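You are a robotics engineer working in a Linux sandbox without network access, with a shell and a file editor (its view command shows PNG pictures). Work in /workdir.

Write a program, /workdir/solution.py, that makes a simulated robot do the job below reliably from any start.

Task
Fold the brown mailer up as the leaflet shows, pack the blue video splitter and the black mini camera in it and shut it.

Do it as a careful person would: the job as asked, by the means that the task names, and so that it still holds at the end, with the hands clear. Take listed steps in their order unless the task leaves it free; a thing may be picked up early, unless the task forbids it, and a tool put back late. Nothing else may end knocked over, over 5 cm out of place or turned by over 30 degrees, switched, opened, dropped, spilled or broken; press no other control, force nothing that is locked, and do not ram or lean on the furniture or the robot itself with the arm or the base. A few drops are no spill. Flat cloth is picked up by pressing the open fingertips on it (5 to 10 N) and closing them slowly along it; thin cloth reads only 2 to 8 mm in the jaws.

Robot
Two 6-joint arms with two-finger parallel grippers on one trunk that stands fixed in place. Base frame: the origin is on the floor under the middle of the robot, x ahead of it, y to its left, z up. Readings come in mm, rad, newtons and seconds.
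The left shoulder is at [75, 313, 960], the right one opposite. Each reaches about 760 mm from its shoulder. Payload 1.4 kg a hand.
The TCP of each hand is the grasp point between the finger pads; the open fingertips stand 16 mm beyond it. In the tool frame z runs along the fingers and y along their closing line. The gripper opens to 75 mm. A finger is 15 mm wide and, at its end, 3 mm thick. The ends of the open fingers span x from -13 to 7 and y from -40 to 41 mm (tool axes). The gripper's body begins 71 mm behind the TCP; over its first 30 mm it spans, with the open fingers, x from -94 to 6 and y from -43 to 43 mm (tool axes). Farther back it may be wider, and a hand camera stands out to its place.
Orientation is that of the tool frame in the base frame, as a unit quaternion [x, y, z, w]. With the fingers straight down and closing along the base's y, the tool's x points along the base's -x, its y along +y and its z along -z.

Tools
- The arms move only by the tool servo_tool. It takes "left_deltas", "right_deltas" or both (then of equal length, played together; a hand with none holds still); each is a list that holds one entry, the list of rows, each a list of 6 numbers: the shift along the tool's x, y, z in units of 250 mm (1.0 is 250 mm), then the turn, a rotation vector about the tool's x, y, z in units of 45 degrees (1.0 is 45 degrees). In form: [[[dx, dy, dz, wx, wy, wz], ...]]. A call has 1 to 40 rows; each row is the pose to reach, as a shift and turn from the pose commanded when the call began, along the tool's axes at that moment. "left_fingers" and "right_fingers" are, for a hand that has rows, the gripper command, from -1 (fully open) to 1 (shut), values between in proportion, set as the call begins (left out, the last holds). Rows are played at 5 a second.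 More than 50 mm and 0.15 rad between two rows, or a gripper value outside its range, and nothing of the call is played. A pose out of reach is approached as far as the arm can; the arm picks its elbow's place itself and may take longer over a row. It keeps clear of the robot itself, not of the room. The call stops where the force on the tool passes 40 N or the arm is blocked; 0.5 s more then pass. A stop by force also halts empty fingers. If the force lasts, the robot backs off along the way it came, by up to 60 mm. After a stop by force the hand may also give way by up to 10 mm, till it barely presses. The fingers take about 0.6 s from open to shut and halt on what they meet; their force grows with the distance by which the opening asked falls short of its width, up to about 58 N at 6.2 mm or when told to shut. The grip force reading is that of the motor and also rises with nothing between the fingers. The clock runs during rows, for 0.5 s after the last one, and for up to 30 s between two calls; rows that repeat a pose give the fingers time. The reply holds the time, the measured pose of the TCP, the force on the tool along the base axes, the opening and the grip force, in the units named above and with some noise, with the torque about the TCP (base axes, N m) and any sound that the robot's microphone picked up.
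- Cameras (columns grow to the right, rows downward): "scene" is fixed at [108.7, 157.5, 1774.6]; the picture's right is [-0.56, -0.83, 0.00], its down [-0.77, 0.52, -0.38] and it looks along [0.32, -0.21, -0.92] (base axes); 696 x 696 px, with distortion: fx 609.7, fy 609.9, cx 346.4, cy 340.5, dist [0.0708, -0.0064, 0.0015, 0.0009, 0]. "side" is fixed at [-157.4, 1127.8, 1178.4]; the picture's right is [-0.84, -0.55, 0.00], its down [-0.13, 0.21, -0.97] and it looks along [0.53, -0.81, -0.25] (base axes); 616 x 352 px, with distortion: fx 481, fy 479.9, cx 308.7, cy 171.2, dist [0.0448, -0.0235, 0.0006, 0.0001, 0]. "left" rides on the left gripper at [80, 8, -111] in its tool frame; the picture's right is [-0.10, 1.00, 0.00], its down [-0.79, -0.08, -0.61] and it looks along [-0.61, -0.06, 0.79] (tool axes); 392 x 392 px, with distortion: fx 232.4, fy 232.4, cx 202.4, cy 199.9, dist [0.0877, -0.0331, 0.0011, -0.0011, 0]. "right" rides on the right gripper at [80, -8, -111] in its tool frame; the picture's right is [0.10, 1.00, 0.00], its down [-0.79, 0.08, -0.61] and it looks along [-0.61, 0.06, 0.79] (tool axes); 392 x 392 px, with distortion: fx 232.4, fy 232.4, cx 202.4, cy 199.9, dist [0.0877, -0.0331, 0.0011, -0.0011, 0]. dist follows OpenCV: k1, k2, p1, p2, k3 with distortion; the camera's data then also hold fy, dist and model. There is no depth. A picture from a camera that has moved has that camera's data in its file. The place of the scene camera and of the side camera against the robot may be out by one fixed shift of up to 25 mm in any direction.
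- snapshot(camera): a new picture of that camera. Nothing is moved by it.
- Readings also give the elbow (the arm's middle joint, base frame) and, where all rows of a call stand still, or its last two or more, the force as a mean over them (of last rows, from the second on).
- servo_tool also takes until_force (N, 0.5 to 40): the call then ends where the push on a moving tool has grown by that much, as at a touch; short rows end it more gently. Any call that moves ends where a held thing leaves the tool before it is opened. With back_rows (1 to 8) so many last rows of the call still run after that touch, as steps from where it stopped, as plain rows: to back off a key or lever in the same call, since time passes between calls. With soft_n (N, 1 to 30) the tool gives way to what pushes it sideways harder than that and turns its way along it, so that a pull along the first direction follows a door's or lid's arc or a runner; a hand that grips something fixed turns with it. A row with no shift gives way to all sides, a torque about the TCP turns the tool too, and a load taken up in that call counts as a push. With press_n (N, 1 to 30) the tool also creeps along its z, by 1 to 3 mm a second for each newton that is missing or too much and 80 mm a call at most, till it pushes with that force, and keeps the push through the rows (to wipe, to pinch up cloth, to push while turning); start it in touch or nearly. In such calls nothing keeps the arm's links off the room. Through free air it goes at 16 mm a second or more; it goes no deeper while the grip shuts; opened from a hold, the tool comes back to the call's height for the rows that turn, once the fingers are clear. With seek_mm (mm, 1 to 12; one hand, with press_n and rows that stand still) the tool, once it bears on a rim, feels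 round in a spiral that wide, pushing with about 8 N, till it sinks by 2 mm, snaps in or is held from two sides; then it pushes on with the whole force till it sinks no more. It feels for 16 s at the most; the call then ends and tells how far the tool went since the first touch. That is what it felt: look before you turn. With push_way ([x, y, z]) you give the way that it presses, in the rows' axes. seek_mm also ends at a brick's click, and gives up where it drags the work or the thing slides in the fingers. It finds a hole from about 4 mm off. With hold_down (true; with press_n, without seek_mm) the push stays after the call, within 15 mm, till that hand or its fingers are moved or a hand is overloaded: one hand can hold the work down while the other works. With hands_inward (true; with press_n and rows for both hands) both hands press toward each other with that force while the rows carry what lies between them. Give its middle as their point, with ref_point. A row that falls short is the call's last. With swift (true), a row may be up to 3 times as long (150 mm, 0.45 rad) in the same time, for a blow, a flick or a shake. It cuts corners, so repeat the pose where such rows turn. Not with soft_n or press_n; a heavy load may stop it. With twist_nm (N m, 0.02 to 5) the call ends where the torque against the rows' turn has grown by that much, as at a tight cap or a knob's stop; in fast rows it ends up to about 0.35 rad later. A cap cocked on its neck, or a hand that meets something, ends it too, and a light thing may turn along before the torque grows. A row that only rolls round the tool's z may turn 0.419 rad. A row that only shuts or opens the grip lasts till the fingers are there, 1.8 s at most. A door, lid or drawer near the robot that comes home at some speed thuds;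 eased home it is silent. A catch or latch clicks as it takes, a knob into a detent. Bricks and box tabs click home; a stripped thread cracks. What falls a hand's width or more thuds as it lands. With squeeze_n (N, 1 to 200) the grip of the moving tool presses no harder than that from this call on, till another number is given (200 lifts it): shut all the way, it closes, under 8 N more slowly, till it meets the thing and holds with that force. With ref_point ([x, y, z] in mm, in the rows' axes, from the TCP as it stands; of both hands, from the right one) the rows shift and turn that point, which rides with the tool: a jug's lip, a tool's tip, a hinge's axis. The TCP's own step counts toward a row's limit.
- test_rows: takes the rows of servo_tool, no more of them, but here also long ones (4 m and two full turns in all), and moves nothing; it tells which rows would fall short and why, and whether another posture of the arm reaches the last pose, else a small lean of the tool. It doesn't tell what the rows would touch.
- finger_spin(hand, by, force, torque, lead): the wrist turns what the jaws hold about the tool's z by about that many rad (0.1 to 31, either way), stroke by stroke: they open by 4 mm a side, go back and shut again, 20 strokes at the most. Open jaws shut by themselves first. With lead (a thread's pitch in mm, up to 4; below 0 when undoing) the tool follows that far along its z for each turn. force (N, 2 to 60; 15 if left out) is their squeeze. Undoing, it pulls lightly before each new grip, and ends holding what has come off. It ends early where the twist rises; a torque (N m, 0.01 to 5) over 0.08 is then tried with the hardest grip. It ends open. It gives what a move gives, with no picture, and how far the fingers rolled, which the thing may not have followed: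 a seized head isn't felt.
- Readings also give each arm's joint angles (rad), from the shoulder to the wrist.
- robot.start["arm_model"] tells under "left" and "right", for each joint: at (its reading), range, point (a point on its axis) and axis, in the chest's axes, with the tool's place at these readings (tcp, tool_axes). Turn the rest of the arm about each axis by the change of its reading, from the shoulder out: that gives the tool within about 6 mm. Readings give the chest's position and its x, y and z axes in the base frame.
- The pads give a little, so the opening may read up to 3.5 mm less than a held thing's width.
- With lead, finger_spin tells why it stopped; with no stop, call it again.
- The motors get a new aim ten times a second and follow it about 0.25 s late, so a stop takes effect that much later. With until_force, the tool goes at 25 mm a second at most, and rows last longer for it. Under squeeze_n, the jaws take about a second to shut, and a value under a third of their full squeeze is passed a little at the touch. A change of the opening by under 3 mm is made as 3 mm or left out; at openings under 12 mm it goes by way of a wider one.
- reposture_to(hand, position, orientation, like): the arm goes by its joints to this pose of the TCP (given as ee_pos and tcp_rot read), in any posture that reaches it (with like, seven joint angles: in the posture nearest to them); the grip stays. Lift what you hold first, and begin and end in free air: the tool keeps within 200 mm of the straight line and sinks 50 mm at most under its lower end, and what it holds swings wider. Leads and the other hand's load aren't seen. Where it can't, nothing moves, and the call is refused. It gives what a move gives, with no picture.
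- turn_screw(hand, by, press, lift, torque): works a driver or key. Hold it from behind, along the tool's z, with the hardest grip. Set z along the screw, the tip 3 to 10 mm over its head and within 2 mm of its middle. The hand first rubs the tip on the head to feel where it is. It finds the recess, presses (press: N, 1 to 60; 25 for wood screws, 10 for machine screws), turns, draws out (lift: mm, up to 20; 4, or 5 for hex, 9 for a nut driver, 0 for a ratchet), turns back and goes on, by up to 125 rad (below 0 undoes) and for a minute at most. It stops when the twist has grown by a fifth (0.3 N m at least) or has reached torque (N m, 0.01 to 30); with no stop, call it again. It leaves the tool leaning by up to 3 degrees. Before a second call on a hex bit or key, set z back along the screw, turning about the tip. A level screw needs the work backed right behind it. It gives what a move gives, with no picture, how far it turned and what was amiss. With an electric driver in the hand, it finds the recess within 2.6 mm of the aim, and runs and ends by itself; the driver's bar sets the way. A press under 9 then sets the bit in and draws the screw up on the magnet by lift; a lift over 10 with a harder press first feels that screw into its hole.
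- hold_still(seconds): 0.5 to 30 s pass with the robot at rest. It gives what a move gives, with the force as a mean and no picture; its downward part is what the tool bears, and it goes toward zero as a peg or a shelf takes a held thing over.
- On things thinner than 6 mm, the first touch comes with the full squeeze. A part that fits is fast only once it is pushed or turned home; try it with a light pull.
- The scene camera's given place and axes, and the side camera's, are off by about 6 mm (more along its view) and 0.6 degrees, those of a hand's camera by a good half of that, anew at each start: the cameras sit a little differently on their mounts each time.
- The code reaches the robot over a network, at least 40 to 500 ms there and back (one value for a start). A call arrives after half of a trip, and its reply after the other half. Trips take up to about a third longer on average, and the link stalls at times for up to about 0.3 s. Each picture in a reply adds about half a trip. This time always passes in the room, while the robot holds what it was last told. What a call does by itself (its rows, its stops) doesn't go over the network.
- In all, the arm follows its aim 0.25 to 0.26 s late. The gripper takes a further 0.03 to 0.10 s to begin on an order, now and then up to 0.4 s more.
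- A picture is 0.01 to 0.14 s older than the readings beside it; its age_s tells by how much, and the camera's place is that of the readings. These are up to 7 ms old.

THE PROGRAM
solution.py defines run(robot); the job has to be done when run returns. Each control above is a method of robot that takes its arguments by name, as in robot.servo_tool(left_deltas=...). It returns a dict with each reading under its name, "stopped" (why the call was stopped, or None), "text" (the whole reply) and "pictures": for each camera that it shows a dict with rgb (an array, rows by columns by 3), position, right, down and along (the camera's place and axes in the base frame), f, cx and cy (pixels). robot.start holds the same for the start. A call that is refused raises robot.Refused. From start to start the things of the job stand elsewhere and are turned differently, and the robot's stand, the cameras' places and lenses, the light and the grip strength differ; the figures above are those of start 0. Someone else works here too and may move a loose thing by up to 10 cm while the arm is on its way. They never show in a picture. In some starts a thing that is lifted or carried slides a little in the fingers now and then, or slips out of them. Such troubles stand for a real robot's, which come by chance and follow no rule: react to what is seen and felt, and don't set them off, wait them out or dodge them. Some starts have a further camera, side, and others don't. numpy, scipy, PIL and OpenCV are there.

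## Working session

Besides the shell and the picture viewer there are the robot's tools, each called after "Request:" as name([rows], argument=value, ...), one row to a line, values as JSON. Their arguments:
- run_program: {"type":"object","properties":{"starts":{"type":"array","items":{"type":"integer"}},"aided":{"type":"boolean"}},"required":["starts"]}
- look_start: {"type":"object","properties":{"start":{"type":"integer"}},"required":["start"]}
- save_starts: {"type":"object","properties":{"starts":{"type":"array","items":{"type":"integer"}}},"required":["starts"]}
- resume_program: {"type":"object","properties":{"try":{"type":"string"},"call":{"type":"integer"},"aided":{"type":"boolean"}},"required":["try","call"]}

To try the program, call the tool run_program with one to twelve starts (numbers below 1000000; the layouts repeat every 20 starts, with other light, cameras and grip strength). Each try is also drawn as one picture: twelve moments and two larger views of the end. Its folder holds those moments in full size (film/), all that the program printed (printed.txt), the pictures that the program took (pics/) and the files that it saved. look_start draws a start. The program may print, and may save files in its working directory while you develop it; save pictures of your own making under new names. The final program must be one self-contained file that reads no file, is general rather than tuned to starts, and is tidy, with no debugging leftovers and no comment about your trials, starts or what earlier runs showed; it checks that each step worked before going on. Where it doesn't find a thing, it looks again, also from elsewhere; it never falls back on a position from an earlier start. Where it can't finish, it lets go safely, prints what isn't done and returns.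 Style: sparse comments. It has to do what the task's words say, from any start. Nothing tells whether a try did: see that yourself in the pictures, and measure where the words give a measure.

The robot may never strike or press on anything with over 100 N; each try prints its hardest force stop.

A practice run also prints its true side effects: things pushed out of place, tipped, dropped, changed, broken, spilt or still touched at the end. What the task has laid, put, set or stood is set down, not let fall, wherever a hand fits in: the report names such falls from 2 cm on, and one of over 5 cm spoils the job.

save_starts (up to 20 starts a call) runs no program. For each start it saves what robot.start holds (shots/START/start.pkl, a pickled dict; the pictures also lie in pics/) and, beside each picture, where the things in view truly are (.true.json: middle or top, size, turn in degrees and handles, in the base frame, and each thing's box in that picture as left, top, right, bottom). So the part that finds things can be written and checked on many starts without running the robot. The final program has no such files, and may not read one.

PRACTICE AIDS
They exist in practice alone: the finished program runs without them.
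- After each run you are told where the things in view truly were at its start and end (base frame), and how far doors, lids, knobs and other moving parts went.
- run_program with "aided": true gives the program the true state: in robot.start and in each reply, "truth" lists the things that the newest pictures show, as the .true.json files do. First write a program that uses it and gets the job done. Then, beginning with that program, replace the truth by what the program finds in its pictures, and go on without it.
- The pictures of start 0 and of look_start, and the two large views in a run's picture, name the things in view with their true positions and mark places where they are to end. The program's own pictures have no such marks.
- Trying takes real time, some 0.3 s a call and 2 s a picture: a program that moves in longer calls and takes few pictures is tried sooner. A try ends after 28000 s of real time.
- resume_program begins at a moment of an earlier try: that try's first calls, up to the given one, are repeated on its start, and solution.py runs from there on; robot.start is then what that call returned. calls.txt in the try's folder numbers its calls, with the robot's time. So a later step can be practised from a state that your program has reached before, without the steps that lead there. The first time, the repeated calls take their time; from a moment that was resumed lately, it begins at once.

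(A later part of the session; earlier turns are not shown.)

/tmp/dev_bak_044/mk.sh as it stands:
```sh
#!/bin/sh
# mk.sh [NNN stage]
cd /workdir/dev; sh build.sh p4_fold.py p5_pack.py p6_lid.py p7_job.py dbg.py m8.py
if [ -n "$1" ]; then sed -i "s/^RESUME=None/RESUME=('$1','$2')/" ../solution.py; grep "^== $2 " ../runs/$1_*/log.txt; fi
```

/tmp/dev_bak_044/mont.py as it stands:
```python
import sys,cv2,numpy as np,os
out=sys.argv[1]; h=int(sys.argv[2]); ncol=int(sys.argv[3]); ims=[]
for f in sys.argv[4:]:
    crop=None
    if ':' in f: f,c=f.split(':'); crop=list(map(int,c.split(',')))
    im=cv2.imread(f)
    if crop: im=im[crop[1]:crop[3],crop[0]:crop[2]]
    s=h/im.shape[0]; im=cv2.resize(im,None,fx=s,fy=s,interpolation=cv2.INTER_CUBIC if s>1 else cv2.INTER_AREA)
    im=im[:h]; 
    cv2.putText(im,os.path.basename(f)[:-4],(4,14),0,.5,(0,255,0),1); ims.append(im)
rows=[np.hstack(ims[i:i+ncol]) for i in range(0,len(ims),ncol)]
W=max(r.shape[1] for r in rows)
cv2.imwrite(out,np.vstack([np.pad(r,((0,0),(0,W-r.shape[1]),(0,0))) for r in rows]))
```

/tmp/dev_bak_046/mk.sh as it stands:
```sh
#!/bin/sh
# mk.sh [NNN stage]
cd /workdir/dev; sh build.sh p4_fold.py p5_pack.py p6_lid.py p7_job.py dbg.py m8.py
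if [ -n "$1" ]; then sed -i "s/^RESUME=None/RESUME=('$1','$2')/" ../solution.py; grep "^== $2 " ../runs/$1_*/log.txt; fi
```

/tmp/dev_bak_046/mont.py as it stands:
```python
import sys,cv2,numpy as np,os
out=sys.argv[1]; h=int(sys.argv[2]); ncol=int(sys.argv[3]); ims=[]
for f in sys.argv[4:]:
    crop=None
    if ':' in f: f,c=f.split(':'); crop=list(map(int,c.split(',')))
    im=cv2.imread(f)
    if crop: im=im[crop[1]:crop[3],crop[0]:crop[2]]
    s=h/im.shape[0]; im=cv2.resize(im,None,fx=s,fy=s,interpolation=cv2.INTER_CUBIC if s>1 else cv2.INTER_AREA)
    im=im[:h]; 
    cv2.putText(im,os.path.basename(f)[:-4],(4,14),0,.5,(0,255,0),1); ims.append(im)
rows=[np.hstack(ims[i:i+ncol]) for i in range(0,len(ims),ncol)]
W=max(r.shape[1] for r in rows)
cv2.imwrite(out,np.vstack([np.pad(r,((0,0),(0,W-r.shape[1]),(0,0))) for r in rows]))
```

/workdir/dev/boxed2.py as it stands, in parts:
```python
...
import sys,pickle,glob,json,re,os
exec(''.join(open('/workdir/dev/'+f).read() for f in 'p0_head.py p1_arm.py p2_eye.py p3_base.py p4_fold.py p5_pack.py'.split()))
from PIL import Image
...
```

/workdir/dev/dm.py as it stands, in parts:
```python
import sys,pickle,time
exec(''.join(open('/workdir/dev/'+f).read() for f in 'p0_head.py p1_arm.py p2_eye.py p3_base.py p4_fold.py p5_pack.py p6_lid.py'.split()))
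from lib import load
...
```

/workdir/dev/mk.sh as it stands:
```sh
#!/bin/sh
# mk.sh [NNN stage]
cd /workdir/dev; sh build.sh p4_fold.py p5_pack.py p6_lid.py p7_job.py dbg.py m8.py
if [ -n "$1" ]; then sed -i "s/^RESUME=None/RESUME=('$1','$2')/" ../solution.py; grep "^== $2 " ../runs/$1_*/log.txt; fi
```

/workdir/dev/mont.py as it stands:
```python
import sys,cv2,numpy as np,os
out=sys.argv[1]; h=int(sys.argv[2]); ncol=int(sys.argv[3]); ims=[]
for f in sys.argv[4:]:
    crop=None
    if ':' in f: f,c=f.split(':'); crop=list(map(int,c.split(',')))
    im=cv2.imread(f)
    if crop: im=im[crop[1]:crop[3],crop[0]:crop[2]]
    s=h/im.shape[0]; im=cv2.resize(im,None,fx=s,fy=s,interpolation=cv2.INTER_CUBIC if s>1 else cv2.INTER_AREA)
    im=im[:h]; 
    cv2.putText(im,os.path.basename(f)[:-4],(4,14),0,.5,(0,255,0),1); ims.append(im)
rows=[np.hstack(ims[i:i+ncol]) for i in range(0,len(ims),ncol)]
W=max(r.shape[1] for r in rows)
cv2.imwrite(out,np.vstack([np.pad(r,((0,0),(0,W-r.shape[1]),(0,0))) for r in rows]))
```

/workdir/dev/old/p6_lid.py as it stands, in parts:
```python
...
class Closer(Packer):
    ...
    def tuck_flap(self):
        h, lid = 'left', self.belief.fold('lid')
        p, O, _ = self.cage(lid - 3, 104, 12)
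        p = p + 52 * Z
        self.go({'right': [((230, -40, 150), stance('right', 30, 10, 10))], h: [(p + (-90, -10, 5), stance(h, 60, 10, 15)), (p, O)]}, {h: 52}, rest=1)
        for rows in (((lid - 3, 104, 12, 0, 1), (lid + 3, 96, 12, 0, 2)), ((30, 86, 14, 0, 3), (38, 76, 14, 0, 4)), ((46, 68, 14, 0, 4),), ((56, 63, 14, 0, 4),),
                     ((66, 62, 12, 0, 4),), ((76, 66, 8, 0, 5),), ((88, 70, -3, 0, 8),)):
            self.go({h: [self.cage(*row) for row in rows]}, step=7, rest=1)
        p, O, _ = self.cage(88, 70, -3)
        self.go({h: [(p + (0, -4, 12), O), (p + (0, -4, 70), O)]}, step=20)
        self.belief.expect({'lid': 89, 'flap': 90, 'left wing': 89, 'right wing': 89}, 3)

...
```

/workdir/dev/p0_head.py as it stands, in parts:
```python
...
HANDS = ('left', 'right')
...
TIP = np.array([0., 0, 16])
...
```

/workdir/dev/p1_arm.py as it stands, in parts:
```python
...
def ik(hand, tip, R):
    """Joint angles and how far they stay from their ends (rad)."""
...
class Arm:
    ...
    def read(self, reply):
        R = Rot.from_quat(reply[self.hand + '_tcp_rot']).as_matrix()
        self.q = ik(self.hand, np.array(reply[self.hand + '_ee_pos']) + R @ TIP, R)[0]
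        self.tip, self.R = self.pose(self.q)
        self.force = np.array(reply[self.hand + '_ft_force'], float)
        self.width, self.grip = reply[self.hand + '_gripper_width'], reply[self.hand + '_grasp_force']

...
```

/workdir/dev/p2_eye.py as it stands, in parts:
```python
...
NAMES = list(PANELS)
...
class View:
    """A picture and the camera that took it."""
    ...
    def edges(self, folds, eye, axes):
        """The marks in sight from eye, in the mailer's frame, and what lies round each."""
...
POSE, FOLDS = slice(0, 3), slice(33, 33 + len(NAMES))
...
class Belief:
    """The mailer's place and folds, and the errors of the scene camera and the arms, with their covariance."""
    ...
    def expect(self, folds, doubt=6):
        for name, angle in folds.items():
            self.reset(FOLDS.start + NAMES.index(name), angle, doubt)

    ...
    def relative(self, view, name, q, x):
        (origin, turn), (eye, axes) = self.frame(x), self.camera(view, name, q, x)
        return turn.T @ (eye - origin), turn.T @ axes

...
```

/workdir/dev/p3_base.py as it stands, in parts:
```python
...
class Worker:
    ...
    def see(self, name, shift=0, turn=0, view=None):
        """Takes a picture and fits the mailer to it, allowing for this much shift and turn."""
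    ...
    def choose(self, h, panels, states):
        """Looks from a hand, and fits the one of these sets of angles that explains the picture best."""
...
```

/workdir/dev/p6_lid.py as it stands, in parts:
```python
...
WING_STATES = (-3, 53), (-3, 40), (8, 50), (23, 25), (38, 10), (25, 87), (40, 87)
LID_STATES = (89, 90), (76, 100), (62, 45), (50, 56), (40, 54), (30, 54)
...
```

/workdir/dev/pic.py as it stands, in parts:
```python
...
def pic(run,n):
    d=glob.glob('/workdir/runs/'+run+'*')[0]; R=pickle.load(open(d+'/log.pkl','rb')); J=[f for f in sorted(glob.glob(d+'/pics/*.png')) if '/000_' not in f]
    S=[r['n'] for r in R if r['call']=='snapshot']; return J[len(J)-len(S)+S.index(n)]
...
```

View /workdir/runs/058_start2013/film.png

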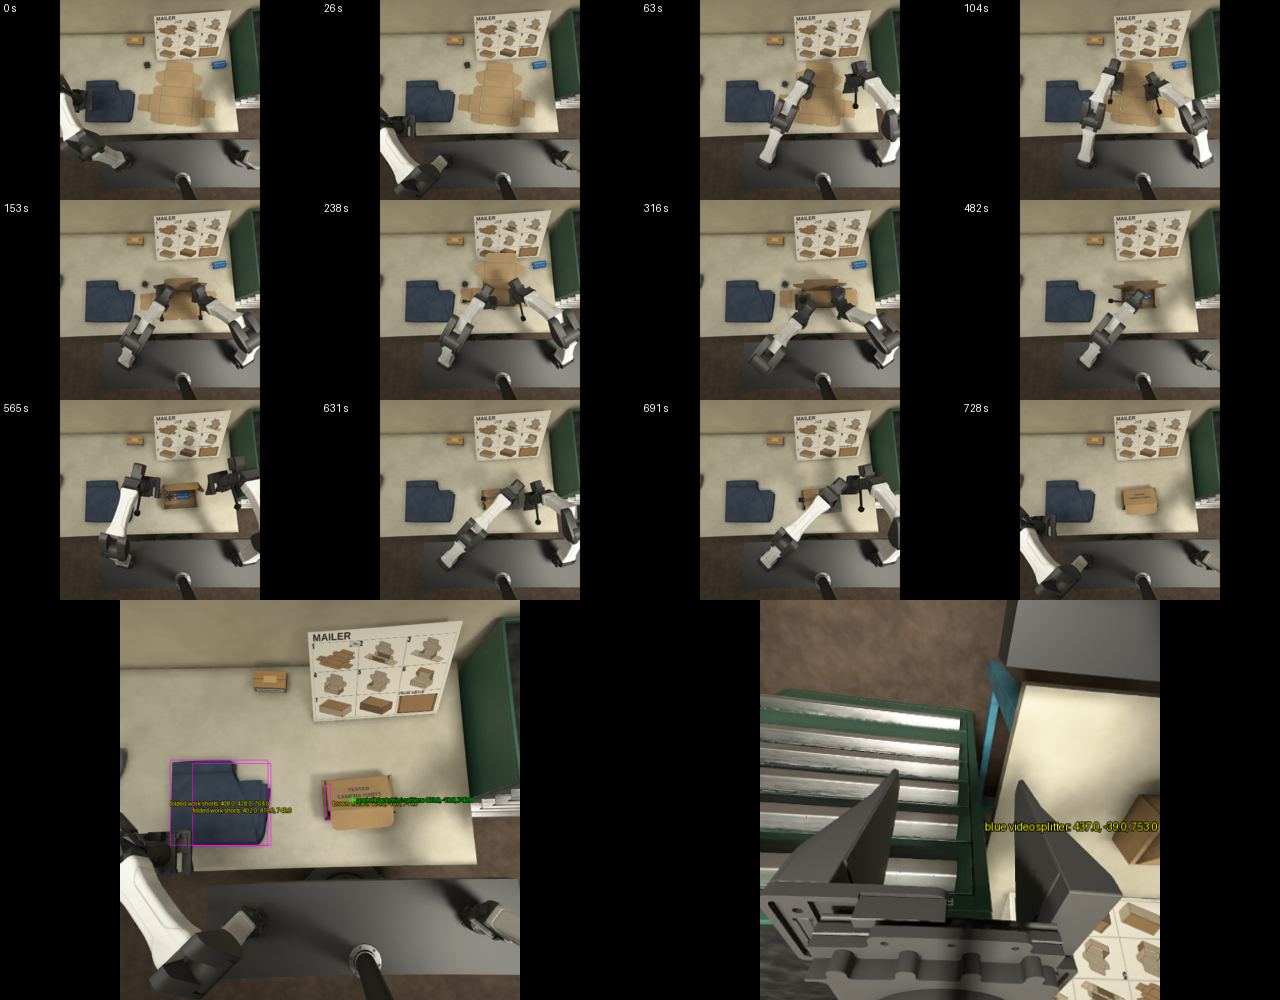

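View /tmp/ends.png

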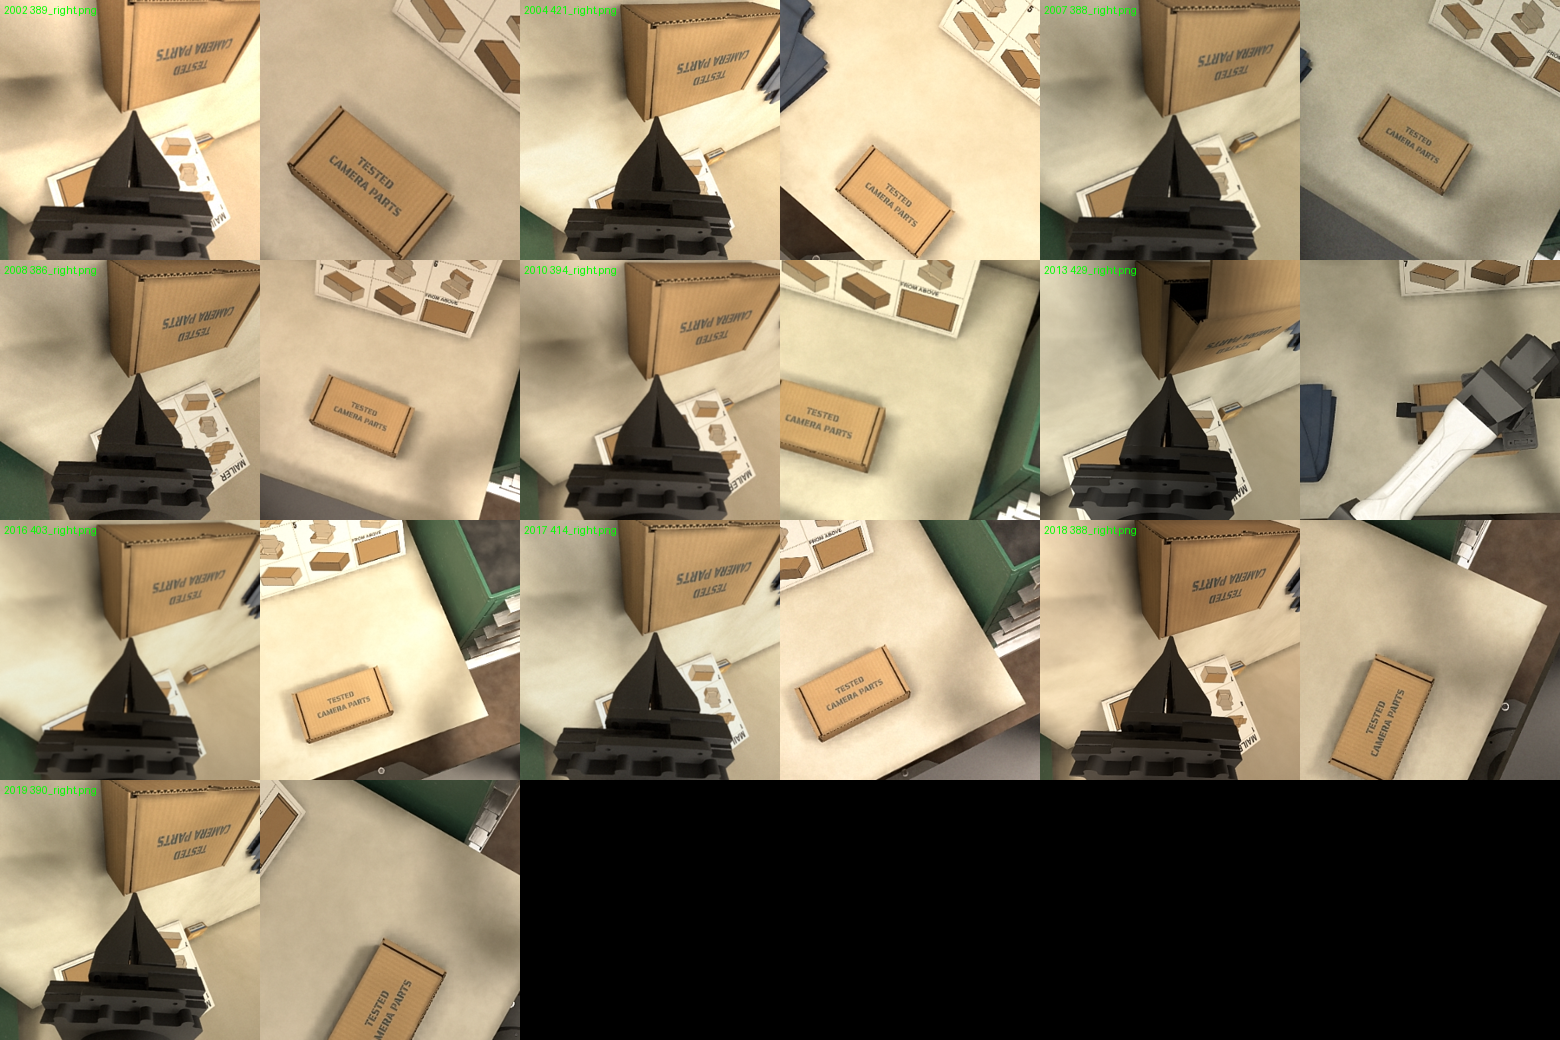

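```bash
cd /workdir; p=runs/058_start2013/pics; python3 dev/mont.py /tmp/a.png 392 4 $p/358_scene.png $p/361_left.png $p/363_right.png $p/366_right.png $p/372_left.png $p/388_right.png $p/389_scene.png $p/395_right.png $p/402_right.png $p/408_left.png $p/409_scene.png $p/415_right.png; cat dev/dbg.py | head -120
```

```text
import os,time,pickle,sys
np.set_printoptions(precision=0, suppress=True, linewidth=200)
def log(*a):
    with open('log.txt','a') as f: print(*a,file=f)
def startno():
    import re
    return int(re.search(r'start(\d+)',os.getcwd()).group(1))
def variant(): return startno()//20
REC=[]; T0=time.time(); JOB=[]; CALLS=[0]
def things(r):
    t=r.get('truth',[]); return t['things'] if isinstance(t,dict) else t
def angles(r):
    return ' '.join(sorted(f"{''.join(w[0] for w in t['name'].split()[2:])}={t['now']:.0f}" for t in things(r) if 'mailer' in t['name'] and 'now' in t and (abs(t['now'])>2.5 or t['name'].endswith(' lid'))))+' '+' '.join(f"@{t['centre'][0]:.0f},{t['centre'][1]:.0f},{t['yaw']:.0f}"+(f" tilt {t['tilt']}" if t.get('tilt') else '') for t in things(r) if t['name']=='brown mailer')
def v3(a): return ','.join('%.0f'%x for x in a)
class Spy:
    def __init__(s,r): s.r=r; s.start=r.start; s.Refused=r.Refused
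    def __getattr__(s,n):
        f=getattr(s.r,n)
        def g(**k):
            r=f(**k); CALLS[0]+=1
            REC.append(dict(n=CALLS[0],call=n,args={a:b for a,b in k.items() if 'deltas' not in a},r={a:b for a,b in r.items() if a!='pictures'},wall=time.time()-T0,
                 frame=JOB[0].belief.frame() if JOB else None,belief=(JOB[0].belief.x.copy(),JOB[0].belief.P.copy(),dict(JOB[0].belief.mount)) if JOB and n=='snapshot' else None))
            if r.get('text'):
                extra=[l for l in r['text'].split('\n') if l and not l.startswith(('left_','right_','chest','time_s','left joints','right joints','stops so far','picture'))]
                if extra and n!='snapshot': log('   TEXT',[e[:150] for e in extra])
            return r
        return g
def where():
    f=sys._getframe(2)
    while f.f_code.co_name in('go','move','_m2','_m','wait','_w','<lambda>','<dictcomp>','pinch'): f=f.f_back
    return f.f_code.co_name[:10]+':'+str(f.f_lineno-f.f_code.co_firstlineno)
def line(b,hands):
    J=JOB[0]; o=[]
    for h in hands:
        A=b.arm[h]; T=J.belief.frame()[1]; o.append(f"{h[0].upper()} {v3(J.tip(h))} e{v3(T.T@(A.tip-A.aim[0]))} F{v3(T.T@A.force)} w{A.width:.0f}/{b.reply[h+'_grasp_force']:.0f}")
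    return f"#{CALLS[0]} {b.reply['time_s']:.0f}s "+' | '.join(o)+' '+angles(b.reply)
_move=Body.move
def _m(self,ways,jaws=None,*a,**k):
    try: _move(self,ways,jaws,*a,**k)
    finally:
        if ways or jaws: log(where(),line(self,[h for h in HANDS if h in ways or h in (jaws or {})]))
Body.move=_m
def _w(self,s):
    self.take(self.robot.hold_still(seconds=s)); log('wait',line(self,[]))
Body.wait=_w
def mark(job,name):
    st=dict(calls=CALLS[0],job={k:v for k,v in job.__dict__.items() if k not in('body','arm','last','belief','staged','work')},belief=dict(job.belief.__dict__),arms={h:dict(a.__dict__) for h,a in job.arm.items()})
    pickle.dump(st,open(f'state_{name}.pkl','wb')); pickle.dump(REC,open('log.pkl','wb'))
    log('==',name,'call',CALLS[0],'wall %.0f'%(time.time()-T0))
def restore(job,path):
    st=pickle.load(open(path,'rb')); CALLS[0]=st['calls']; job.__dict__.update(st['job']); job.belief.__dict__.update(st['belief'])
    for h,a in st['arms'].items(): job.arm[h].__dict__.update(a)
def short(n): return ''.join(w[0] for w in n.split())
TRUE={'front wall':'front','back wall':'back','tuck flap':'flap','lid':'lid'}
for _h in HANDS: TRUE.update({_h+' front ear':_h+' front ear',_h+' back ear':_h+' back ear',_h+' lid wing':_h+' wing',_h+' outer wall':_h+' outer',_h+' wall top':_h+' top',_h+' inner wall':_h+' inner'})
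def true_folds(r): return {TRUE[t['name'][13:]]:t['now'] for t in things(r) if t['name'][13:] in TRUE and 'mailer' in t['name'] and 'now' in t}
KNOWN={}
def ang(j,key): return true_folds(j.body.reply).get(key,float('nan'))
CHEAT=[False]
_see=Worker.see
FITS=[]; _match=Belief.match
def _mt(self,view,name,q,x):
    f=_match(self,view,name,q,x); FITS.append((view,name,q,f)); return f
Belief.match=_mt
def _s(self,name,*a,**k):
    if 'dry' in os.getcwd(): return True
    if CHEAT[0]: self.belief.expect(true_folds(self.body.reply),1.5)
    x0=self.belief.x.copy(); FITS.clear(); ok=_see(self,name,*a,**k); x=self.belief.x; view,name,q,fit=next((f for f in FITS if f[3][0] is x and ok),None) or max(FITS,key=lambda f:len(f[3][2]))
    log('  see',name,'OK' if ok else 'BAD',len(fit[2]),len(fit[3]),'pose %.1f,%.1f,%.1f'%tuple(x[:3]),'moved %.1f,%.1f,%.1f'%tuple((x-x0)[:3]),' '.join('%s=%.0f'%(short(n),f) for n,f in zip(NAMES,x[FOLDS]) if abs(f)>2.5))
    im=np.clip(view.rgb,0,255).astype(np.uint8); e=view.edges(fit[0][FOLDS],*self.belief.relative(view,name,q,fit[0])); F=set(fit[2]); O=set(fit[3])
    for i,p in zip(e.number,e.pixels): cv2.circle(im,tuple(np.round(p).astype(int)),1,(0,255,0) if i in F else (255,0,0) if i in O else (0,0,255),-1)
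    cv2.imwrite(f'fit{CALLS[0]:03d}_{name}.png',im[...,::-1])
    return ok
Worker.see=_s
_meas=Worker.measure
def _me(self,name,panel,*a):
    if 'dry' in os.getcwd(): return self.belief.fold(panel)
    c=CHEAT[0]; CHEAT[0]=False; r=_meas(self,name,panel,*a); CHEAT[0]=c; t=ang(self,panel)
    log('  MEASURE',name,panel,'%.0f true %.0f'%(r,t))
    if c and t==t: self.belief.expect({panel:t},1.5); return t
    return r
Worker.measure=_me
_bo=Worker.back_off
def _b(self,*h): log('  UPSET',h); _bo(self,*h)
Worker.back_off=_b
```

View /tmp/a.png

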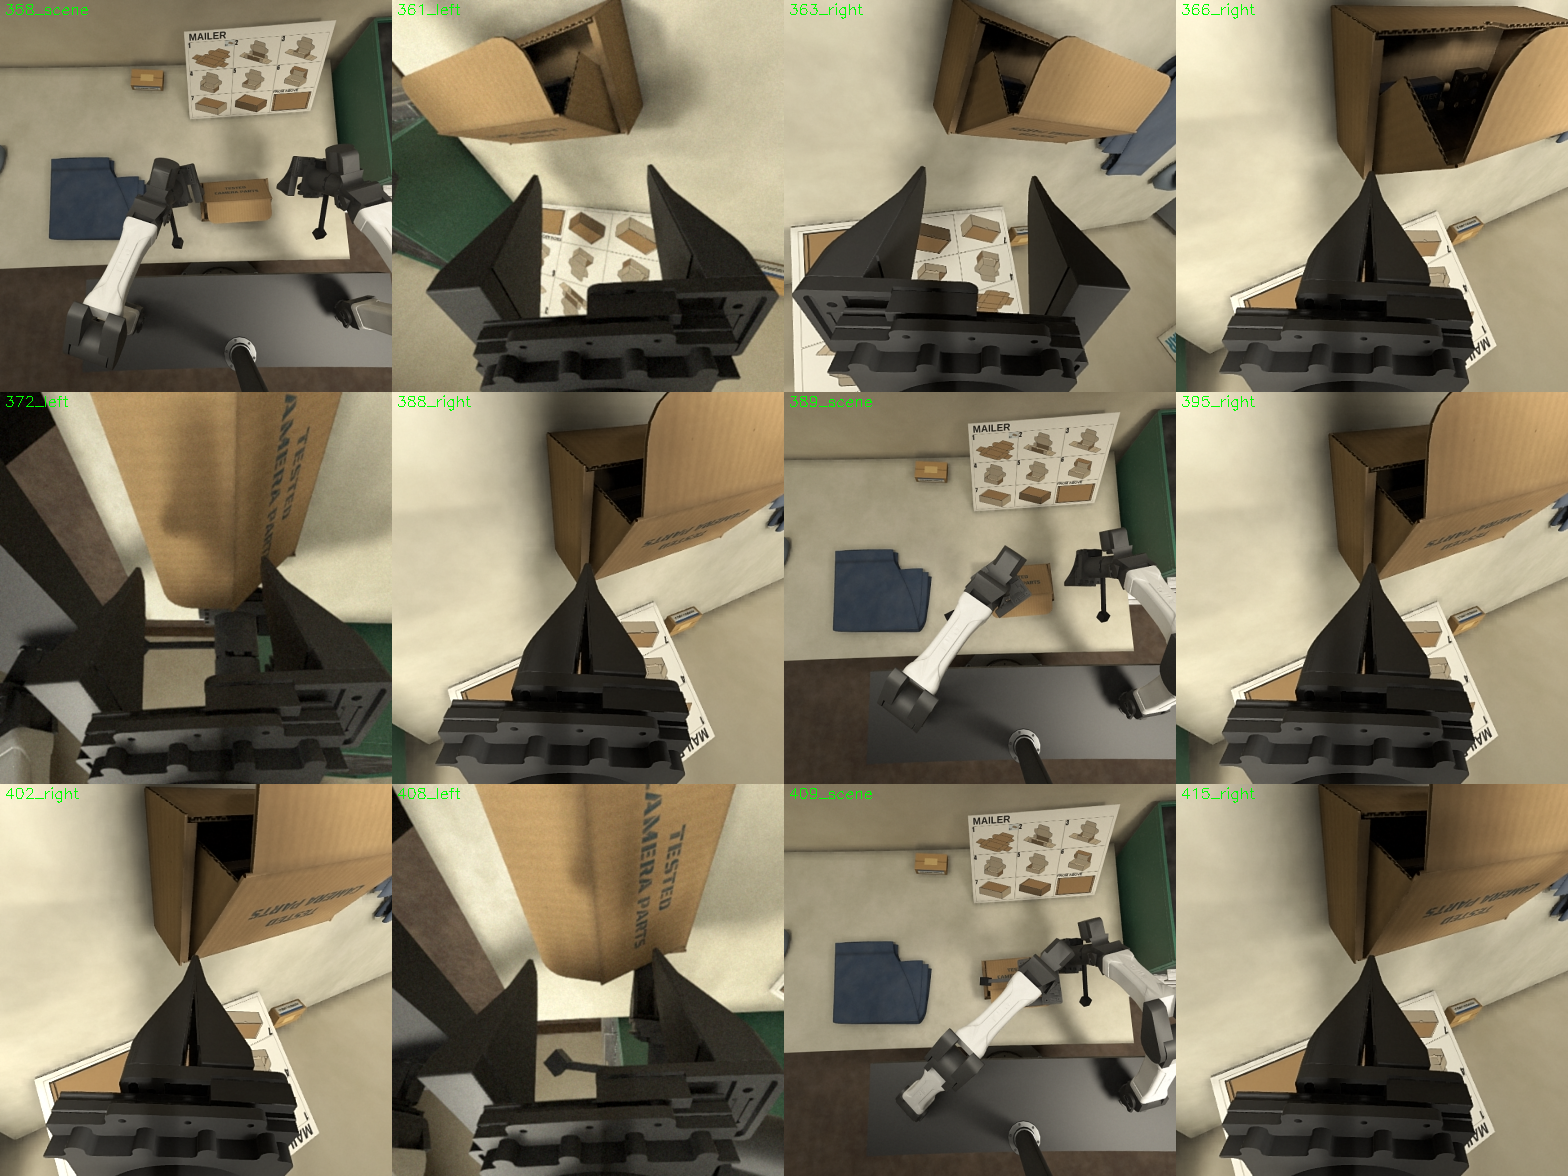

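```bash
cd /workdir; cat dev/tweak.py; sh dev/mk.sh
```

```text
(no output)
```

Request:
run_program(starts=[2013,2033,2053,2029], aided=true)

```text
start 2013: the program ran to its end; ended at 697 s after 371 calls; force stops 0; side effects: none; picture: runs/059_start2013/film.png
truly, at the start (base frame, mm): brown mailer middle [376.0, 4.0, 741.0], turned -97.0 degrees; blue video splitter middle [643.0, -294.0, 750.0], turned -82.0 degrees; brown mailer inside top [380.0, 3.0, 743.0], turned -97.0 degrees; black mini camera middle [660.0, 191.0, 751.0], turned 100.0 degrees; folded work shorts middle [408.0, 428.0, 764.0], turned -89.0 degrees; folded work shorts middle [402.0, 419.0, 748.0], turned -91.0 degrees; brown mailer left inner wall middle [403.0, 219.0, 741.0], turned to 0.0 degrees (shut 90.0, open 0.0); brown mailer right inner wall middle [348.0, -211.0, 741.0], turned to 0.0 degrees (shut 90.0, open 0.0); brown mailer left wall top middle [398.0, 182.0, 741.0], turned to 0.0 degrees (shut 90.0, open 0.0); brown mailer right wall top middle [353.0, -175.0, 741.0], turned to 0.0 degrees (shut 90.0, open 0.0); brown mailer left front ear middle [301.0, 146.0, 741.0], turned to -0.0 degrees (shut 90.0, open 0.0); brown mailer left outer wall middle [394.0, 145.0, 741.0], turned to -0.0 degrees (shut 90.0, open 0.0); top tool cabinet drawer middle [551.0, -750.0, 872.0], slid to 0.0 (shut 0.0, open 375.0); brown mailer right outer wall middle [358.0, -137.0, 741.0], turned to -0.0 degrees (shut 90.0, open 0.0); brown mailer right front ear middle [268.0, -115.0, 741.0], turned to -0.0 degrees (shut 90.0, open 0.0)
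truly, at the end (base frame, mm): brown mailer middle [393.0, -15.0, 741.0], turned -87.0 degrees; brown mailer inside top [397.0, -15.0, 743.0], turned -87.0 degrees; black mini camera middle [406.0, 45.0, 754.0], turned 2.0 degrees; folded work shorts middle [408.0, 428.0, 764.0], turned -89.0 degrees; folded work shorts middle [402.0, 419.0, 748.0], turned -91.0 degrees; brown mailer right wall top middle [398.0, -120.0, 810.0], turned to 88.7 degrees (shut 90.0, open 0.0)
truly, parts that move: brown mailer left inner wall turns from 90 (shut) to 0 (open) degrees: 0 at the start, 0 to 110.6 on the way, 90.8 at the end; brown mailer right inner wall turns from 90 (shut) to 0 (open) degrees: 0 at the start, 0 to 111.4 on the way, 90.7 at the end; brown mailer left wall top turns from 90 (shut) to 0 (open) degrees: 0 at the start, -0.1 to 97.8 on the way, 88.6 at the end; brown mailer right wall top turns from 90 (shut) to 0 (open) degrees: 0 at the start, 0 to 97.9 on the way, 88.7 at the end; brown mailer left front ear turns from 90 (shut) to 0 (open) degrees: -0 at the start, -75.5 to 172 on the way, 89.5 at the end; brown mailer left outer wall turns from 90 (shut) to 0 (open) degrees: -0 at the start, -0.2 to 90.4 on the way, 89.6 at the end; top tool cabinet drawer slides from 0 (shut) to 375 (open) mm: 0 at the start, 0 to 0 on the way, 0 at the end; brown mailer right outer wall turns from 90 (shut) to 0 (open) degrees: -0 at the start, -0.2 to 90.4 on the way, 89.6 at the end
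The mailer is packed and shut.

start 2033: the program ran to its end; ended at 704 s after 369 calls; force stops 0; side effects: none; picture: runs/059_start2033/film.png
truly, at the start (base frame, mm): brown mailer middle [376.0, 4.0, 741.0], turned -97.0 degrees; blue video splitter middle [643.0, -294.0, 750.0], turned -82.0 degrees; brown mailer inside top [380.0, 3.0, 743.0], turned -97.0 degrees; black mini camera middle [660.0, 191.0, 751.0], turned 100.0 degrees; folded work shorts middle [408.0, 428.0, 764.0], turned -89.0 degrees; folded work shorts middle [402.0, 419.0, 748.0], turned -91.0 degrees; brown mailer left inner wall middle [403.0, 219.0, 741.0], turned to 0.0 degrees (shut 90.0, open 0.0); brown mailer right inner wall middle [348.0, -211.0, 741.0], turned to 0.0 degrees (shut 90.0, open 0.0); brown mailer left wall top middle [398.0, 182.0, 741.0], turned to 0.0 degrees (shut 90.0, open 0.0); brown mailer left front ear middle [301.0, 146.0, 741.0], turned to -0.0 degrees (shut 90.0, open 0.0); brown mailer right wall top middle [353.0, -175.0, 741.0], turned to 0.0 degrees (shut 90.0, open 0.0); brown mailer left outer wall middle [394.0, 145.0, 741.0], turned to -0.0 degrees (shut 90.0, open 0.0); brown mailer right outer wall middle [358.0, -137.0, 741.0], turned to -0.0 degrees (shut 90.0, open 0.0); brown mailer right front ear middle [268.0, -115.0, 741.0], turned to -0.0 degrees (shut 90.0, open 0.0); top tool cabinet drawer middle [551.0, -750.0, 872.0], slid to 0.0 (shut 0.0, open 375.0); brown mailer right back ear middle [450.0, -138.0, 741.0], turned to 0.0 degrees (shut 90.0, open 0.0)
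truly, at the end (base frame, mm): brown mailer middle [394.0, -4.0, 741.0], turned -92.0 degrees; blue video splitter middle [411.0, -31.0, 753.0], turned 80.0 degrees; brown mailer inside top [398.0, -5.0, 743.0], turned -92.0 degrees; black mini camera middle [414.0, 50.0, 754.0], turned 87.0 degrees; folded work shorts middle [408.0, 428.0, 764.0], turned -89.0 degrees; folded work shorts middle [402.0, 419.0, 748.0], turned -91.0 degrees; brown mailer right wall top middle [391.0, -110.0, 810.0], turned to 90.2 degrees (shut 90.0, open 0.0); brown mailer right front ear middle [358.0, -109.0, 774.0], turned to 89.5 degrees (shut 90.0, open 0.0)
truly, parts that move: brown mailer left inner wall turns from 90 (shut) to 0 (open) degrees: 0 at the start, 0 to 106 on the way, 90 at the end; brown mailer right inner wall turns from 90 (shut) to 0 (open) degrees: 0 at the start, 0 to 111.9 on the way, 90.2 at the end; brown mailer left wall top turns from 90 (shut) to 0 (open) degrees: 0 at the start, 0 to 98 on the way, 89.2 at the end; brown mailer left front ear turns from 90 (shut) to 0 (open) degrees: -0 at the start, -75.6 to 172 on the way, 89.5 at the end; brown mailer right wall top turns from 90 (shut) to 0 (open) degrees: 0 at the start, 0 to 98.1 on the way, 90.2 at the end; brown mailer left outer wall turns from 90 (shut) to 0 (open) degrees: -0 at the start, -0.2 to 90.4 on the way, 89.6 at the end; brown mailer right outer wall turns from 90 (shut) to 0 (open) degrees: -0 at the start, -0.1 to 90.4 on the way, 89.6 at the end; brown mailer right front ear turns from 90 (shut) to 0 (open) degrees: -0 at the start, -75.6 to 172 on the way, 89.5 at the end
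The mailer is packed and shut.

start 2053: the program ran to its end; ended at 586 s after 352 calls; force stops 0; side effects: none; picture: runs/059_start2053/film.png
truly, at the start (base frame, mm): brown mailer middle [376.0, 4.0, 741.0], turned -97.0 degrees; blue video splitter middle [643.0, -294.0, 750.0], turned -82.0 degrees; brown mailer inside top [380.0, 3.0, 743.0], turned -97.0 degrees; black mini camera middle [660.0, 191.0, 751.0], turned 100.0 degrees; brown mailer left wall top middle [398.0, 182.0, 741.0], turned to 0.0 degrees (shut 90.0, open 0.0); brown mailer left outer wall middle [394.0, 145.0, 741.0], turned to -0.0 degrees (shut 90.0, open 0.0); brown mailer left inner wall middle [403.0, 219.0, 741.0], turned to 0.0 degrees (shut 90.0, open 0.0); brown mailer left front ear middle [301.0, 146.0, 741.0], turned to -0.0 degrees (shut 90.0, open 0.0); brown mailer left back ear middle [483.0, 123.0, 741.0], turned to 0.0 degrees (shut 90.0, open 0.0); brown mailer front wall middle [284.0, 16.0, 741.0], turned to 0.0 degrees (shut 90.0, open 0.0); brown mailer back wall middle [468.0, -8.0, 741.0], turned to -0.0 degrees (shut 90.0, open 0.0); brown mailer left lid wing middle [574.0, 102.0, 741.0], turned to 0.0 degrees (shut 90.0, open 0.0); folded work shorts middle [408.0, 428.0, 764.0], turned -89.0 degrees; folded work shorts middle [402.0, 419.0, 748.0], turned -91.0 degrees; brown mailer lid middle [559.0, -19.0, 741.0], turned to -0.0 degrees (shut 90.0, open 0.0); brown mailer right inner wall middle [348.0, -211.0, 741.0], turned to 0.0 degrees (shut 90.0, open 0.0)
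truly, at the end (base frame, mm): brown mailer middle [396.0, -7.0, 741.0], turned -90.0 degrees; blue video splitter middle [419.0, -30.0, 753.0], turned 85.0 degrees; brown mailer inside top [400.0, -7.0, 743.0], turned -90.0 degrees; black mini camera middle [414.0, 53.0, 754.0], turned 82.0 degrees; folded work shorts middle [408.0, 428.0, 764.0], turned -89.0 degrees; folded work shorts middle [402.0, 419.0, 748.0], turned -91.0 degrees; brown mailer right wall top middle [395.0, -113.0, 810.0], turned to 89.8 degrees (shut 90.0, open 0.0); brown mailer right front ear middle [362.0, -113.0, 774.0], turned to 89.5 degrees (shut 90.0, open 0.0)
truly, parts that move: brown mailer left wall top turns from 90 (shut) to 0 (open) degrees: 0 at the start, 0 to 97.9 on the way, 88.8 at the end; brown mailer left outer wall turns from 90 (shut) to 0 (open) degrees: -0 at the start, -0 to 90.4 on the way, 89.6 at the end; brown mailer left inner wall turns from 90 (shut) to 0 (open) degrees: 0 at the start, 0 to 107.8 on the way, 90.5 at the end; brown mailer left front ear turns from 90 (shut) to 0 (open) degrees: -0 at the start, -75.4 to 172 on the way, 89.5 at the end; brown mailer left back ear turns from 90 (shut) to 0 (open) degrees: 0 at the start, 0 to 172 on the way, 89.5 at the end; brown mailer front wall turns from 90 (shut) to 0 (open) degrees: 0 at the start, 0 to 160.4 on the way, 89.3 at the end; brown mailer back wall turns from 90 (shut) to 0 (open) degrees: -0 at the start, -0 to 91.1 on the way, 91.1 at the end; brown mailer left lid wing turns from 90 (shut) to 0 (open) degrees: 0 at the start, -2.7 to 104.8 on the way, 89.1 at the end
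The mailer is packed and shut.

start 2029: the program ran to its end; ended at 703 s after 348 calls; force stops 0; side effects: none; picture: runs/059_start2029/film.png
truly, at the start (base frame, mm): brown mailer middle [308.0, -63.0, 741.0], turned -76.0 degrees; blue video splitter middle [556.0, -280.0, 750.0], turned -16.0 degrees; brown mailer inside top [312.0, -62.0, 743.0], turned -76.0 degrees; black mini camera middle [437.0, 182.0, 751.0], turned 137.0 degrees; folded work shorts middle [358.0, 428.0, 764.0], turned -89.0 degrees; folded work shorts middle [352.0, 419.0, 748.0], turned -91.0 degrees; brown mailer right inner wall middle [362.0, -273.0, 741.0], turned to 0.0 degrees (shut 90.0, open 0.0); brown mailer left inner wall middle [254.0, 147.0, 741.0], turned to 0.0 degrees (shut 90.0, open 0.0); brown mailer right front ear middle [252.0, -213.0, 741.0], turned to -0.0 degrees (shut 90.0, open 0.0); brown mailer right wall top middle [353.0, -237.0, 741.0], turned to 0.0 degrees (shut 90.0, open 0.0); brown mailer left wall top middle [263.0, 111.0, 741.0], turned to 0.0 degrees (shut 90.0, open 0.0); top tool cabinet drawer middle [501.0, -750.0, 872.0], slid to 0.0 (shut 0.0, open 375.0); brown mailer right outer wall middle [344.0, -201.0, 741.0], turned to -0.0 degrees (shut 90.0, open 0.0); brown mailer left back ear middle [364.0, 87.0, 741.0], turned to 0.0 degrees (shut 90.0, open 0.0); brown mailer left outer wall middle [273.0, 75.0, 741.0], turned to -0.0 degrees (shut 90.0, open 0.0); second tool cabinet drawer middle [501.0, -750.0, 779.0], slid to 0.0 (shut 0.0, open 375.0)
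truly, at the end (base frame, mm): brown mailer middle [382.0, -17.0, 741.0], turned -91.0 degrees; blue video splitter middle [401.0, -45.0, 753.0], turned 90.0 degrees; brown mailer inside top [386.0, -17.0, 743.0], turned -91.0 degrees; black mini camera middle [400.0, 42.0, 754.0], turned 89.0 degrees; folded work shorts middle [358.0, 428.0, 764.0], turned -89.0 degrees; folded work shorts middle [352.0, 419.0, 748.0], turned -91.0 degrees; top tool cabinet drawer middle [501.0, -750.0, 872.0], slid to 0.0 (shut 0.0, open 375.0); brown mailer right wall top middle [381.0, -122.0, 810.0], turned to 89.6 degrees (shut 90.0, open 0.0); brown mailer right front ear middle [348.0, -121.0, 774.0], turned to 89.8 degrees (shut 90.0, open 0.0)
truly, parts that move: brown mailer right inner wall turns from 90 (shut) to 0 (open) degrees: 0 at the start, 0 to 110.8 on the way, 90.7 at the end; brown mailer left inner wall turns from 90 (shut) to 0 (open) degrees: 0 at the start, 0 to 111.2 on the way, 90.8 at the end; brown mailer right front ear turns from 90 (shut) to 0 (open) degrees: -0 at the start, -76.7 to 172 on the way, 89.8 at the end; brown mailer right wall top turns from 90 (shut) to 0 (open) degrees: 0 at the start, 0 to 97.8 on the way, 89.6 at the end; brown mailer left wall top turns from 90 (shut) to 0 (open) degrees: 0 at the start, 0 to 97.7 on the way, 88.4 at the end; top tool cabinet drawer slides from 0 (shut) to 375 (open) mm: 0 at the start, 0 to 0 on the way, 0 at the end; brown mailer right outer wall turns from 90 (shut) to 0 (open) degrees: -0 at the start, -0.1 to 90.4 on the way, 89.6 at the end; brown mailer left back ear turns from 90 (shut) to 0 (open) degrees: 0 at the start, 0 to 172 on the way, 89.5 at the end
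The mailer is packed and shut.
```

```bash
cd /workdir/dev; sh lg.sh 059_start2013 '== tuckw' | cut -c1-190 | tail -42; cat > refit.py <<'EOF'
import sys,pickle,glob,json,re,os,copy
exec(''.join(open('/workdir/dev/'+f).read() for f in 'p0_head.py p1_arm.py p2_eye.py p3_base.py p4_fold.py p5_pack.py p6_lid.py'.split()))
from PIL import Image
from pic import pic
np.set_printoptions(precision=1,suppress=True,linewidth=200)
def load(f):
    P=json.load(open(f[:-3]+'json')); P['rgb']=np.array(Image.open(f).convert('RGB')); return P
def mounts(run):
    R=pickle.load(open(f'/workdir/runs/{run}/log.pkl','rb')); M={}
    for i,r in enumerate(R):
        if r['call']=='snapshot' and r['args']['camera'] in HANDS and r['args']['camera'] not in M:
            h=r['args']['camera']; v=View(load(pic(run,r['n']))); a=R[i-1]['r']; T=Rot.from_quat(a[h+'_tcp_rot']).as_matrix()
            M[h]=T.T@(v.eye-a[h+'_ee_pos']),T.T@v.axes
    return M
class A:
    def anchor(s): pass
    def correct(s,e): pass
class Off(Closer):
    def __init__(s,run,stage):
        s.M=mounts(run); s.belief=Belief(); s.belief.__dict__.update(pickle.load(open(f'/workdir/runs/{run}/state_{stage}.pkl','rb'))['belief']); s.arm={h:A() for h in HANDS}; s.body=s; s.queue=[]
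    def look(s,name):
        f=s.queue.pop(0); assert name in f,(name,f); P=load(f); s.f=f
        if name in HANDS:
            v=View(P); T=v.axes@s.M[name][1].T; s.arm[name].q=ik(name,v.eye-T@s.M[name][0]+T@TIP,T)[0]
        return P
FITS=[]; _match=Belief.match
def _mt(self,view,name,q,x):
    f=_match(self,view,name,q,x); FITS.append((view,name,q,f)); return f
Belief.match=_mt
_see=Worker.see
def _s(self,name,*a,**k):
    x0=self.belief.x.copy(); pre=[(len(f[3][2]),len(f[3][3])) for f in FITS]; FITS.clear(); ok=_see(self,name,*a,**k); x=self.belief.x; view,name,q,fit=next((f for f in FITS if f[3][0] is x and ok),None) or max(FITS,key=lambda f:len(f[3][2]))
    print(os.path.basename(self.f),'OK' if ok else 'BAD',len(fit[2]),len(fit[3]),'pose',fit[0][:3],' '.join('%s=%.0f'%(n,fit[0][FOLDS][NAMES.index(n)]) for n in('lid','flap','left wing','right wing')),pre); FITS.clear()
    im=np.clip(view.rgb,0,255).astype(np.uint8); e=view.edges(fit[0][FOLDS],*self.belief.relative(view,name,q,fit[0])); F=set(fit[2]); O=set(fit[3])
    for i,p in zip(e.number,e.pixels): cv2.circle(im,tuple(np.round(p).astype(int)),1,(0,255,0) if i in F else (255,0,0) if i in O else (0,0,255),-1)
    cv2.imwrite('/tmp/fit_'+os.path.basename(self.f),im[...,::-1]); return ok
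Worker.see=_s
EOF
cat > /tmp/r1.py <<'EOF'
exec(open('refit.py').read())
J=Off('059_start2013','shut'); p='/workdir/runs/058_start2013/pics/'
def do(n,f):
    J.queue=[p+n+'.png']
    try: f()
    except (Upset,IndexError) as e: print('  ->',type(e))
J.belief.expect({'lid':38},8)
do('358_scene',lambda:J.see('scene',40,10))
do('361_left',lambda:J.choose('left',('lid','left wing'),WING_STATES))
do('363_right',lambda:J.choose('right',('lid','right wing'),WING_STATES))
def ls():
    J.belief.expect({side + ' wing': 88 for side in HANDS}, 1); J.choose('right',('lid','flap'),LID_STATES)
do('366_right',ls)
do('372_left',lambda:J.see('left',3,1))
do('388_right',ls)
do('389_scene',lambda:J.see('scene',110,25))
do('395_right',ls)
do('396_scene',lambda:J.see('scene',110,25))
do('402_right',ls)
do('408_left',lambda:J.see('left',3,1))
do('409_scene',lambda:J.see('scene',110,25))
do('415_right',ls)
EOF
python3 /tmp/r1.py; python3 mont.py /tmp/a.png 392 4 /tmp/fit_{366_right,372_left,388_right,389_scene,402_right,408_left,409_scene,415_right}.png
```

```text
  see right OK 93 148 pose 376.6,-21.8,-87.8 moved -0.9,-0.8,-0.1 f=91 l=41 f=45 lfe=84 lw=88 lo=99 li=96 rfe=94 rbe=99 rw=88 ro=74 rt=86
  CHOSE right ('lid', 'flap') 41,45 true 40,48
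shut:8 #338 637s R 104,8,68 e1,-0,-2 F0,1,6 w0/43 l=40 llw=88 rlw=88 tf=48 @393,-15,-87
shut:9 #339 638s R 150,-54,11 e47,-62,-60 F0,-1,-1 w0/44 l=40 llw=88 rlw=88 tf=48 @393,-15,-87
  UPSET ('left', 'right')
back_off:6 #340 640s L -188,-2,271 e-0,-0,-0 F0,1,0 w75/0 | R 150,-54,11 e0,-0,-0 F-0,-0,0 w0/44 l=40 llw=88 rlw=88 tf=48 @393,-15,-87
back_off:7 #341 641s L -203,-6,297 e-1,-1,-1 F-0,-2,-2 w75/0 | R 159,-53,41 e0,0,2 F-2,-1,-1 w0/43 l=40 llw=88 rlw=88 tf=48 @393,-15,-87
back_off:8 #342 643s L -203,-6,297 e-1,-1,-1 F0,-3,-1 w75/0 | R 158,-53,141 e-0,1,1 F-0,0,-1 w0/44 l=40 llw=88 rlw=88 tf=48 @393,-15,-87
  AGAIN shut
lid_state:4 #343 645s R 125,6,123 e0,-2,-2 F-0,1,2 w0/43 l=40 llw=88 rlw=88 tf=48 @393,-15,-87
  see right OK 102 152 pose 375.8,-20.5,-87.9 moved -0.8,1.3,-0.2 f=93 l=40 f=47 lfe=84 lw=88 lo=100 li=96 rfe=94 rbe=99 rw=88 ro=73 rt=86
  CHOSE right ('lid', 'flap') 40,47 true 40,48
shut:8 #346 650s R 103,6,70 e0,-2,0 F1,0,5 w0/44 l=40 llw=88 rlw=88 tf=48 @393,-15,-87
shut:9 #347 652s R 107,3,65 e4,-5,-6 F0,2,19 w0/44 l=40 llw=88 rlw=88 tf=48 @393,-15,-87
shut:13 #348 654s L -90,-21,213 e0,-1,-2 F-0,1,2 w75/0 l=40 llw=88 rlw=88 tf=48 @393,-15,-87
cage:6 #349 658s L 11,-30,185 e-1,-1,0 F-4,-4,-1 w75/0 l=40 llw=88 rlw=88 tf=48 @393,-15,-87
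  see left OK 127 146 pose 376.8,-19.7,-87.9 moved 0.9,0.9,0.0 f=93 l=41 f=48 lfe=84 lw=88 lo=100 li=96 rfe=94 rbe=99 rw=88 ro=73
cage:6 #352 663s L 10,-14,121 e-2,5,-6 F-2,-5,2 w75/0 l=44 llw=88 rlw=88 tf=85 @393,-15,-87
cage:6 #353 664s L 10,-8,110 e-2,10,-9 F3,1,2 w75/2 l=48 llw=88 rlw=88 tf=98 @393,-15,-87
tuck_flap:5 #354 666s L 10,-5,109 e-2,13,-9 F1,-0,1 w66/2 l=48 llw=88 rlw=88 tf=108 @393,-15,-87
cage:6 #355 667s L 11,-8,105 e-1,2,-5 F3,1,3 w65/2 l=51 llw=88 rlw=88 tf=108 @393,-15,-87
tuck_flap:8 #356 669s L 11,-4,105 e-1,5,-5 F0,0,2 w56/3 l=50 llw=88 rlw=88 tf=121 @393,-15,-87
  felt 125
cage:6 #357 671s L 13,-16,78 e1,-0,-7 F3,2,3 w56/4 l=71 llw=89 rlw=89 tf=120 @393,-15,-87
cage:6 #358 672s L 11,-17,81 e-1,7,-1 F-0,-1,6 w56/5 l=71 llw=89 rlw=89 tf=118 @393,-15,-87
cage:6 #359 674s L 11,-26,74 e-1,9,-6 F-1,-0,4 w75/0 l=81 llw=89 rlw=89 tf=97 @393,-15,-87
cage:6 #360 677s L 11,-28,64 e-1,11,-4 F2,1,12 w75/0 l=91 llw=89 rlw=89 tf=88 @393,-15,-87
shut:21 #361 678s L 12,-27,68 e0,11,-0 F2,2,2 w75/0 l=91 llw=89 rlw=89 tf=88 @393,-15,-87
shut:22 #362 681s L -91,-20,215 e-1,0,-0 F-0,1,0 w75/0 l=91 llw=89 rlw=89 tf=88 @393,-15,-87
shut:23 #363 683s R 104,7,73 e0,-1,1 F-0,-1,-0 w0/43 l=91 llw=89 rlw=89 tf=88 @393,-15,-87
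  AGAIN shut
lid_state:4 #364 685s R 126,10,123 e1,2,-2 F1,-0,2 w0/43 l=91 llw=89 rlw=89 tf=88 @393,-15,-87
  see right OK 242 289 pose 375.4,-20.7,-87.5 moved -1.4,-1.1,0.3 f=92 l=87 f=89 lfe=84 lw=88 lo=99 li=96 rfe=99 rbe=100 rw=88 ro=73
  CHOSE right ('lid', 'flap') 87,89 true 91,88
route:14 #367 690s L -228,-118,247 e-2,-2,2 F1,0,-0 w75/0 l=91 llw=89 rlw=89 tf=88 @393,-15,-87
park:6 #368 692s L -501,-153,244 e-3,2,-1 F2,-1,-2 w75/0 l=91 llw=89 rlw=89 tf=88 @393,-15,-87
route:14 #369 694s R 175,-134,246 e1,-1,1 F0,-1,-2 w75/0 l=91 llw=89 rlw=89 tf=88 @393,-15,-87
park:6 #370 697s R 442,-195,243 e1,-0,-2 F-2,-1,-1 w75/0 @393,-15,-87
  see scene OK 456 562 pose 379.6,-16.4,-87.7 moved 4.2,4.3,-0.1 f=91 l=88 f=89 lfe=84 lw=88 lo=97 li=96 rfe=98 rbe=99 rw=88 ro=73
  see scene OK 350 456 pose 379.6,-16.5,-87.6 moved 0.0,-0.1,0.0 f=91 l=88 f=89 lfe=84 lw=88 lo=96 lt=86 li=96 rfe=98 rbe=99 rw=88 ro=72
  MEASURE scene lid 88 true nan
== end call 371 wall 1230Traceback (most recent call last):
  File "/tmp/r1.py", line 1, in <module>
    exec(open('refit.py').read())
    ~~~~^^^^^^^^^^^^^^^^^^^^^^^^^
  File "<string>", line 4, in <module>
ModuleNotFoundError: No module named 'pic'
[ WARN:0@0.007] global loadsave.cpp:275 findDecoder imread_('/tmp/fit_366_right.png'): can't open/read file: check file path/integrity
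Traceback (most recent call last):
  File "/workdir/dev/mont.py", line 8, in <module>
    s=h/im.shape[0]; im=cv2.resize(im,None,fx=s,fy=s,interpolation=cv2.INTER_CUBIC if s>1 else cv2.INTER_AREA)
        ^^^^^^^^
AttributeError: 'NoneType' object has no attribute 'shape'
```

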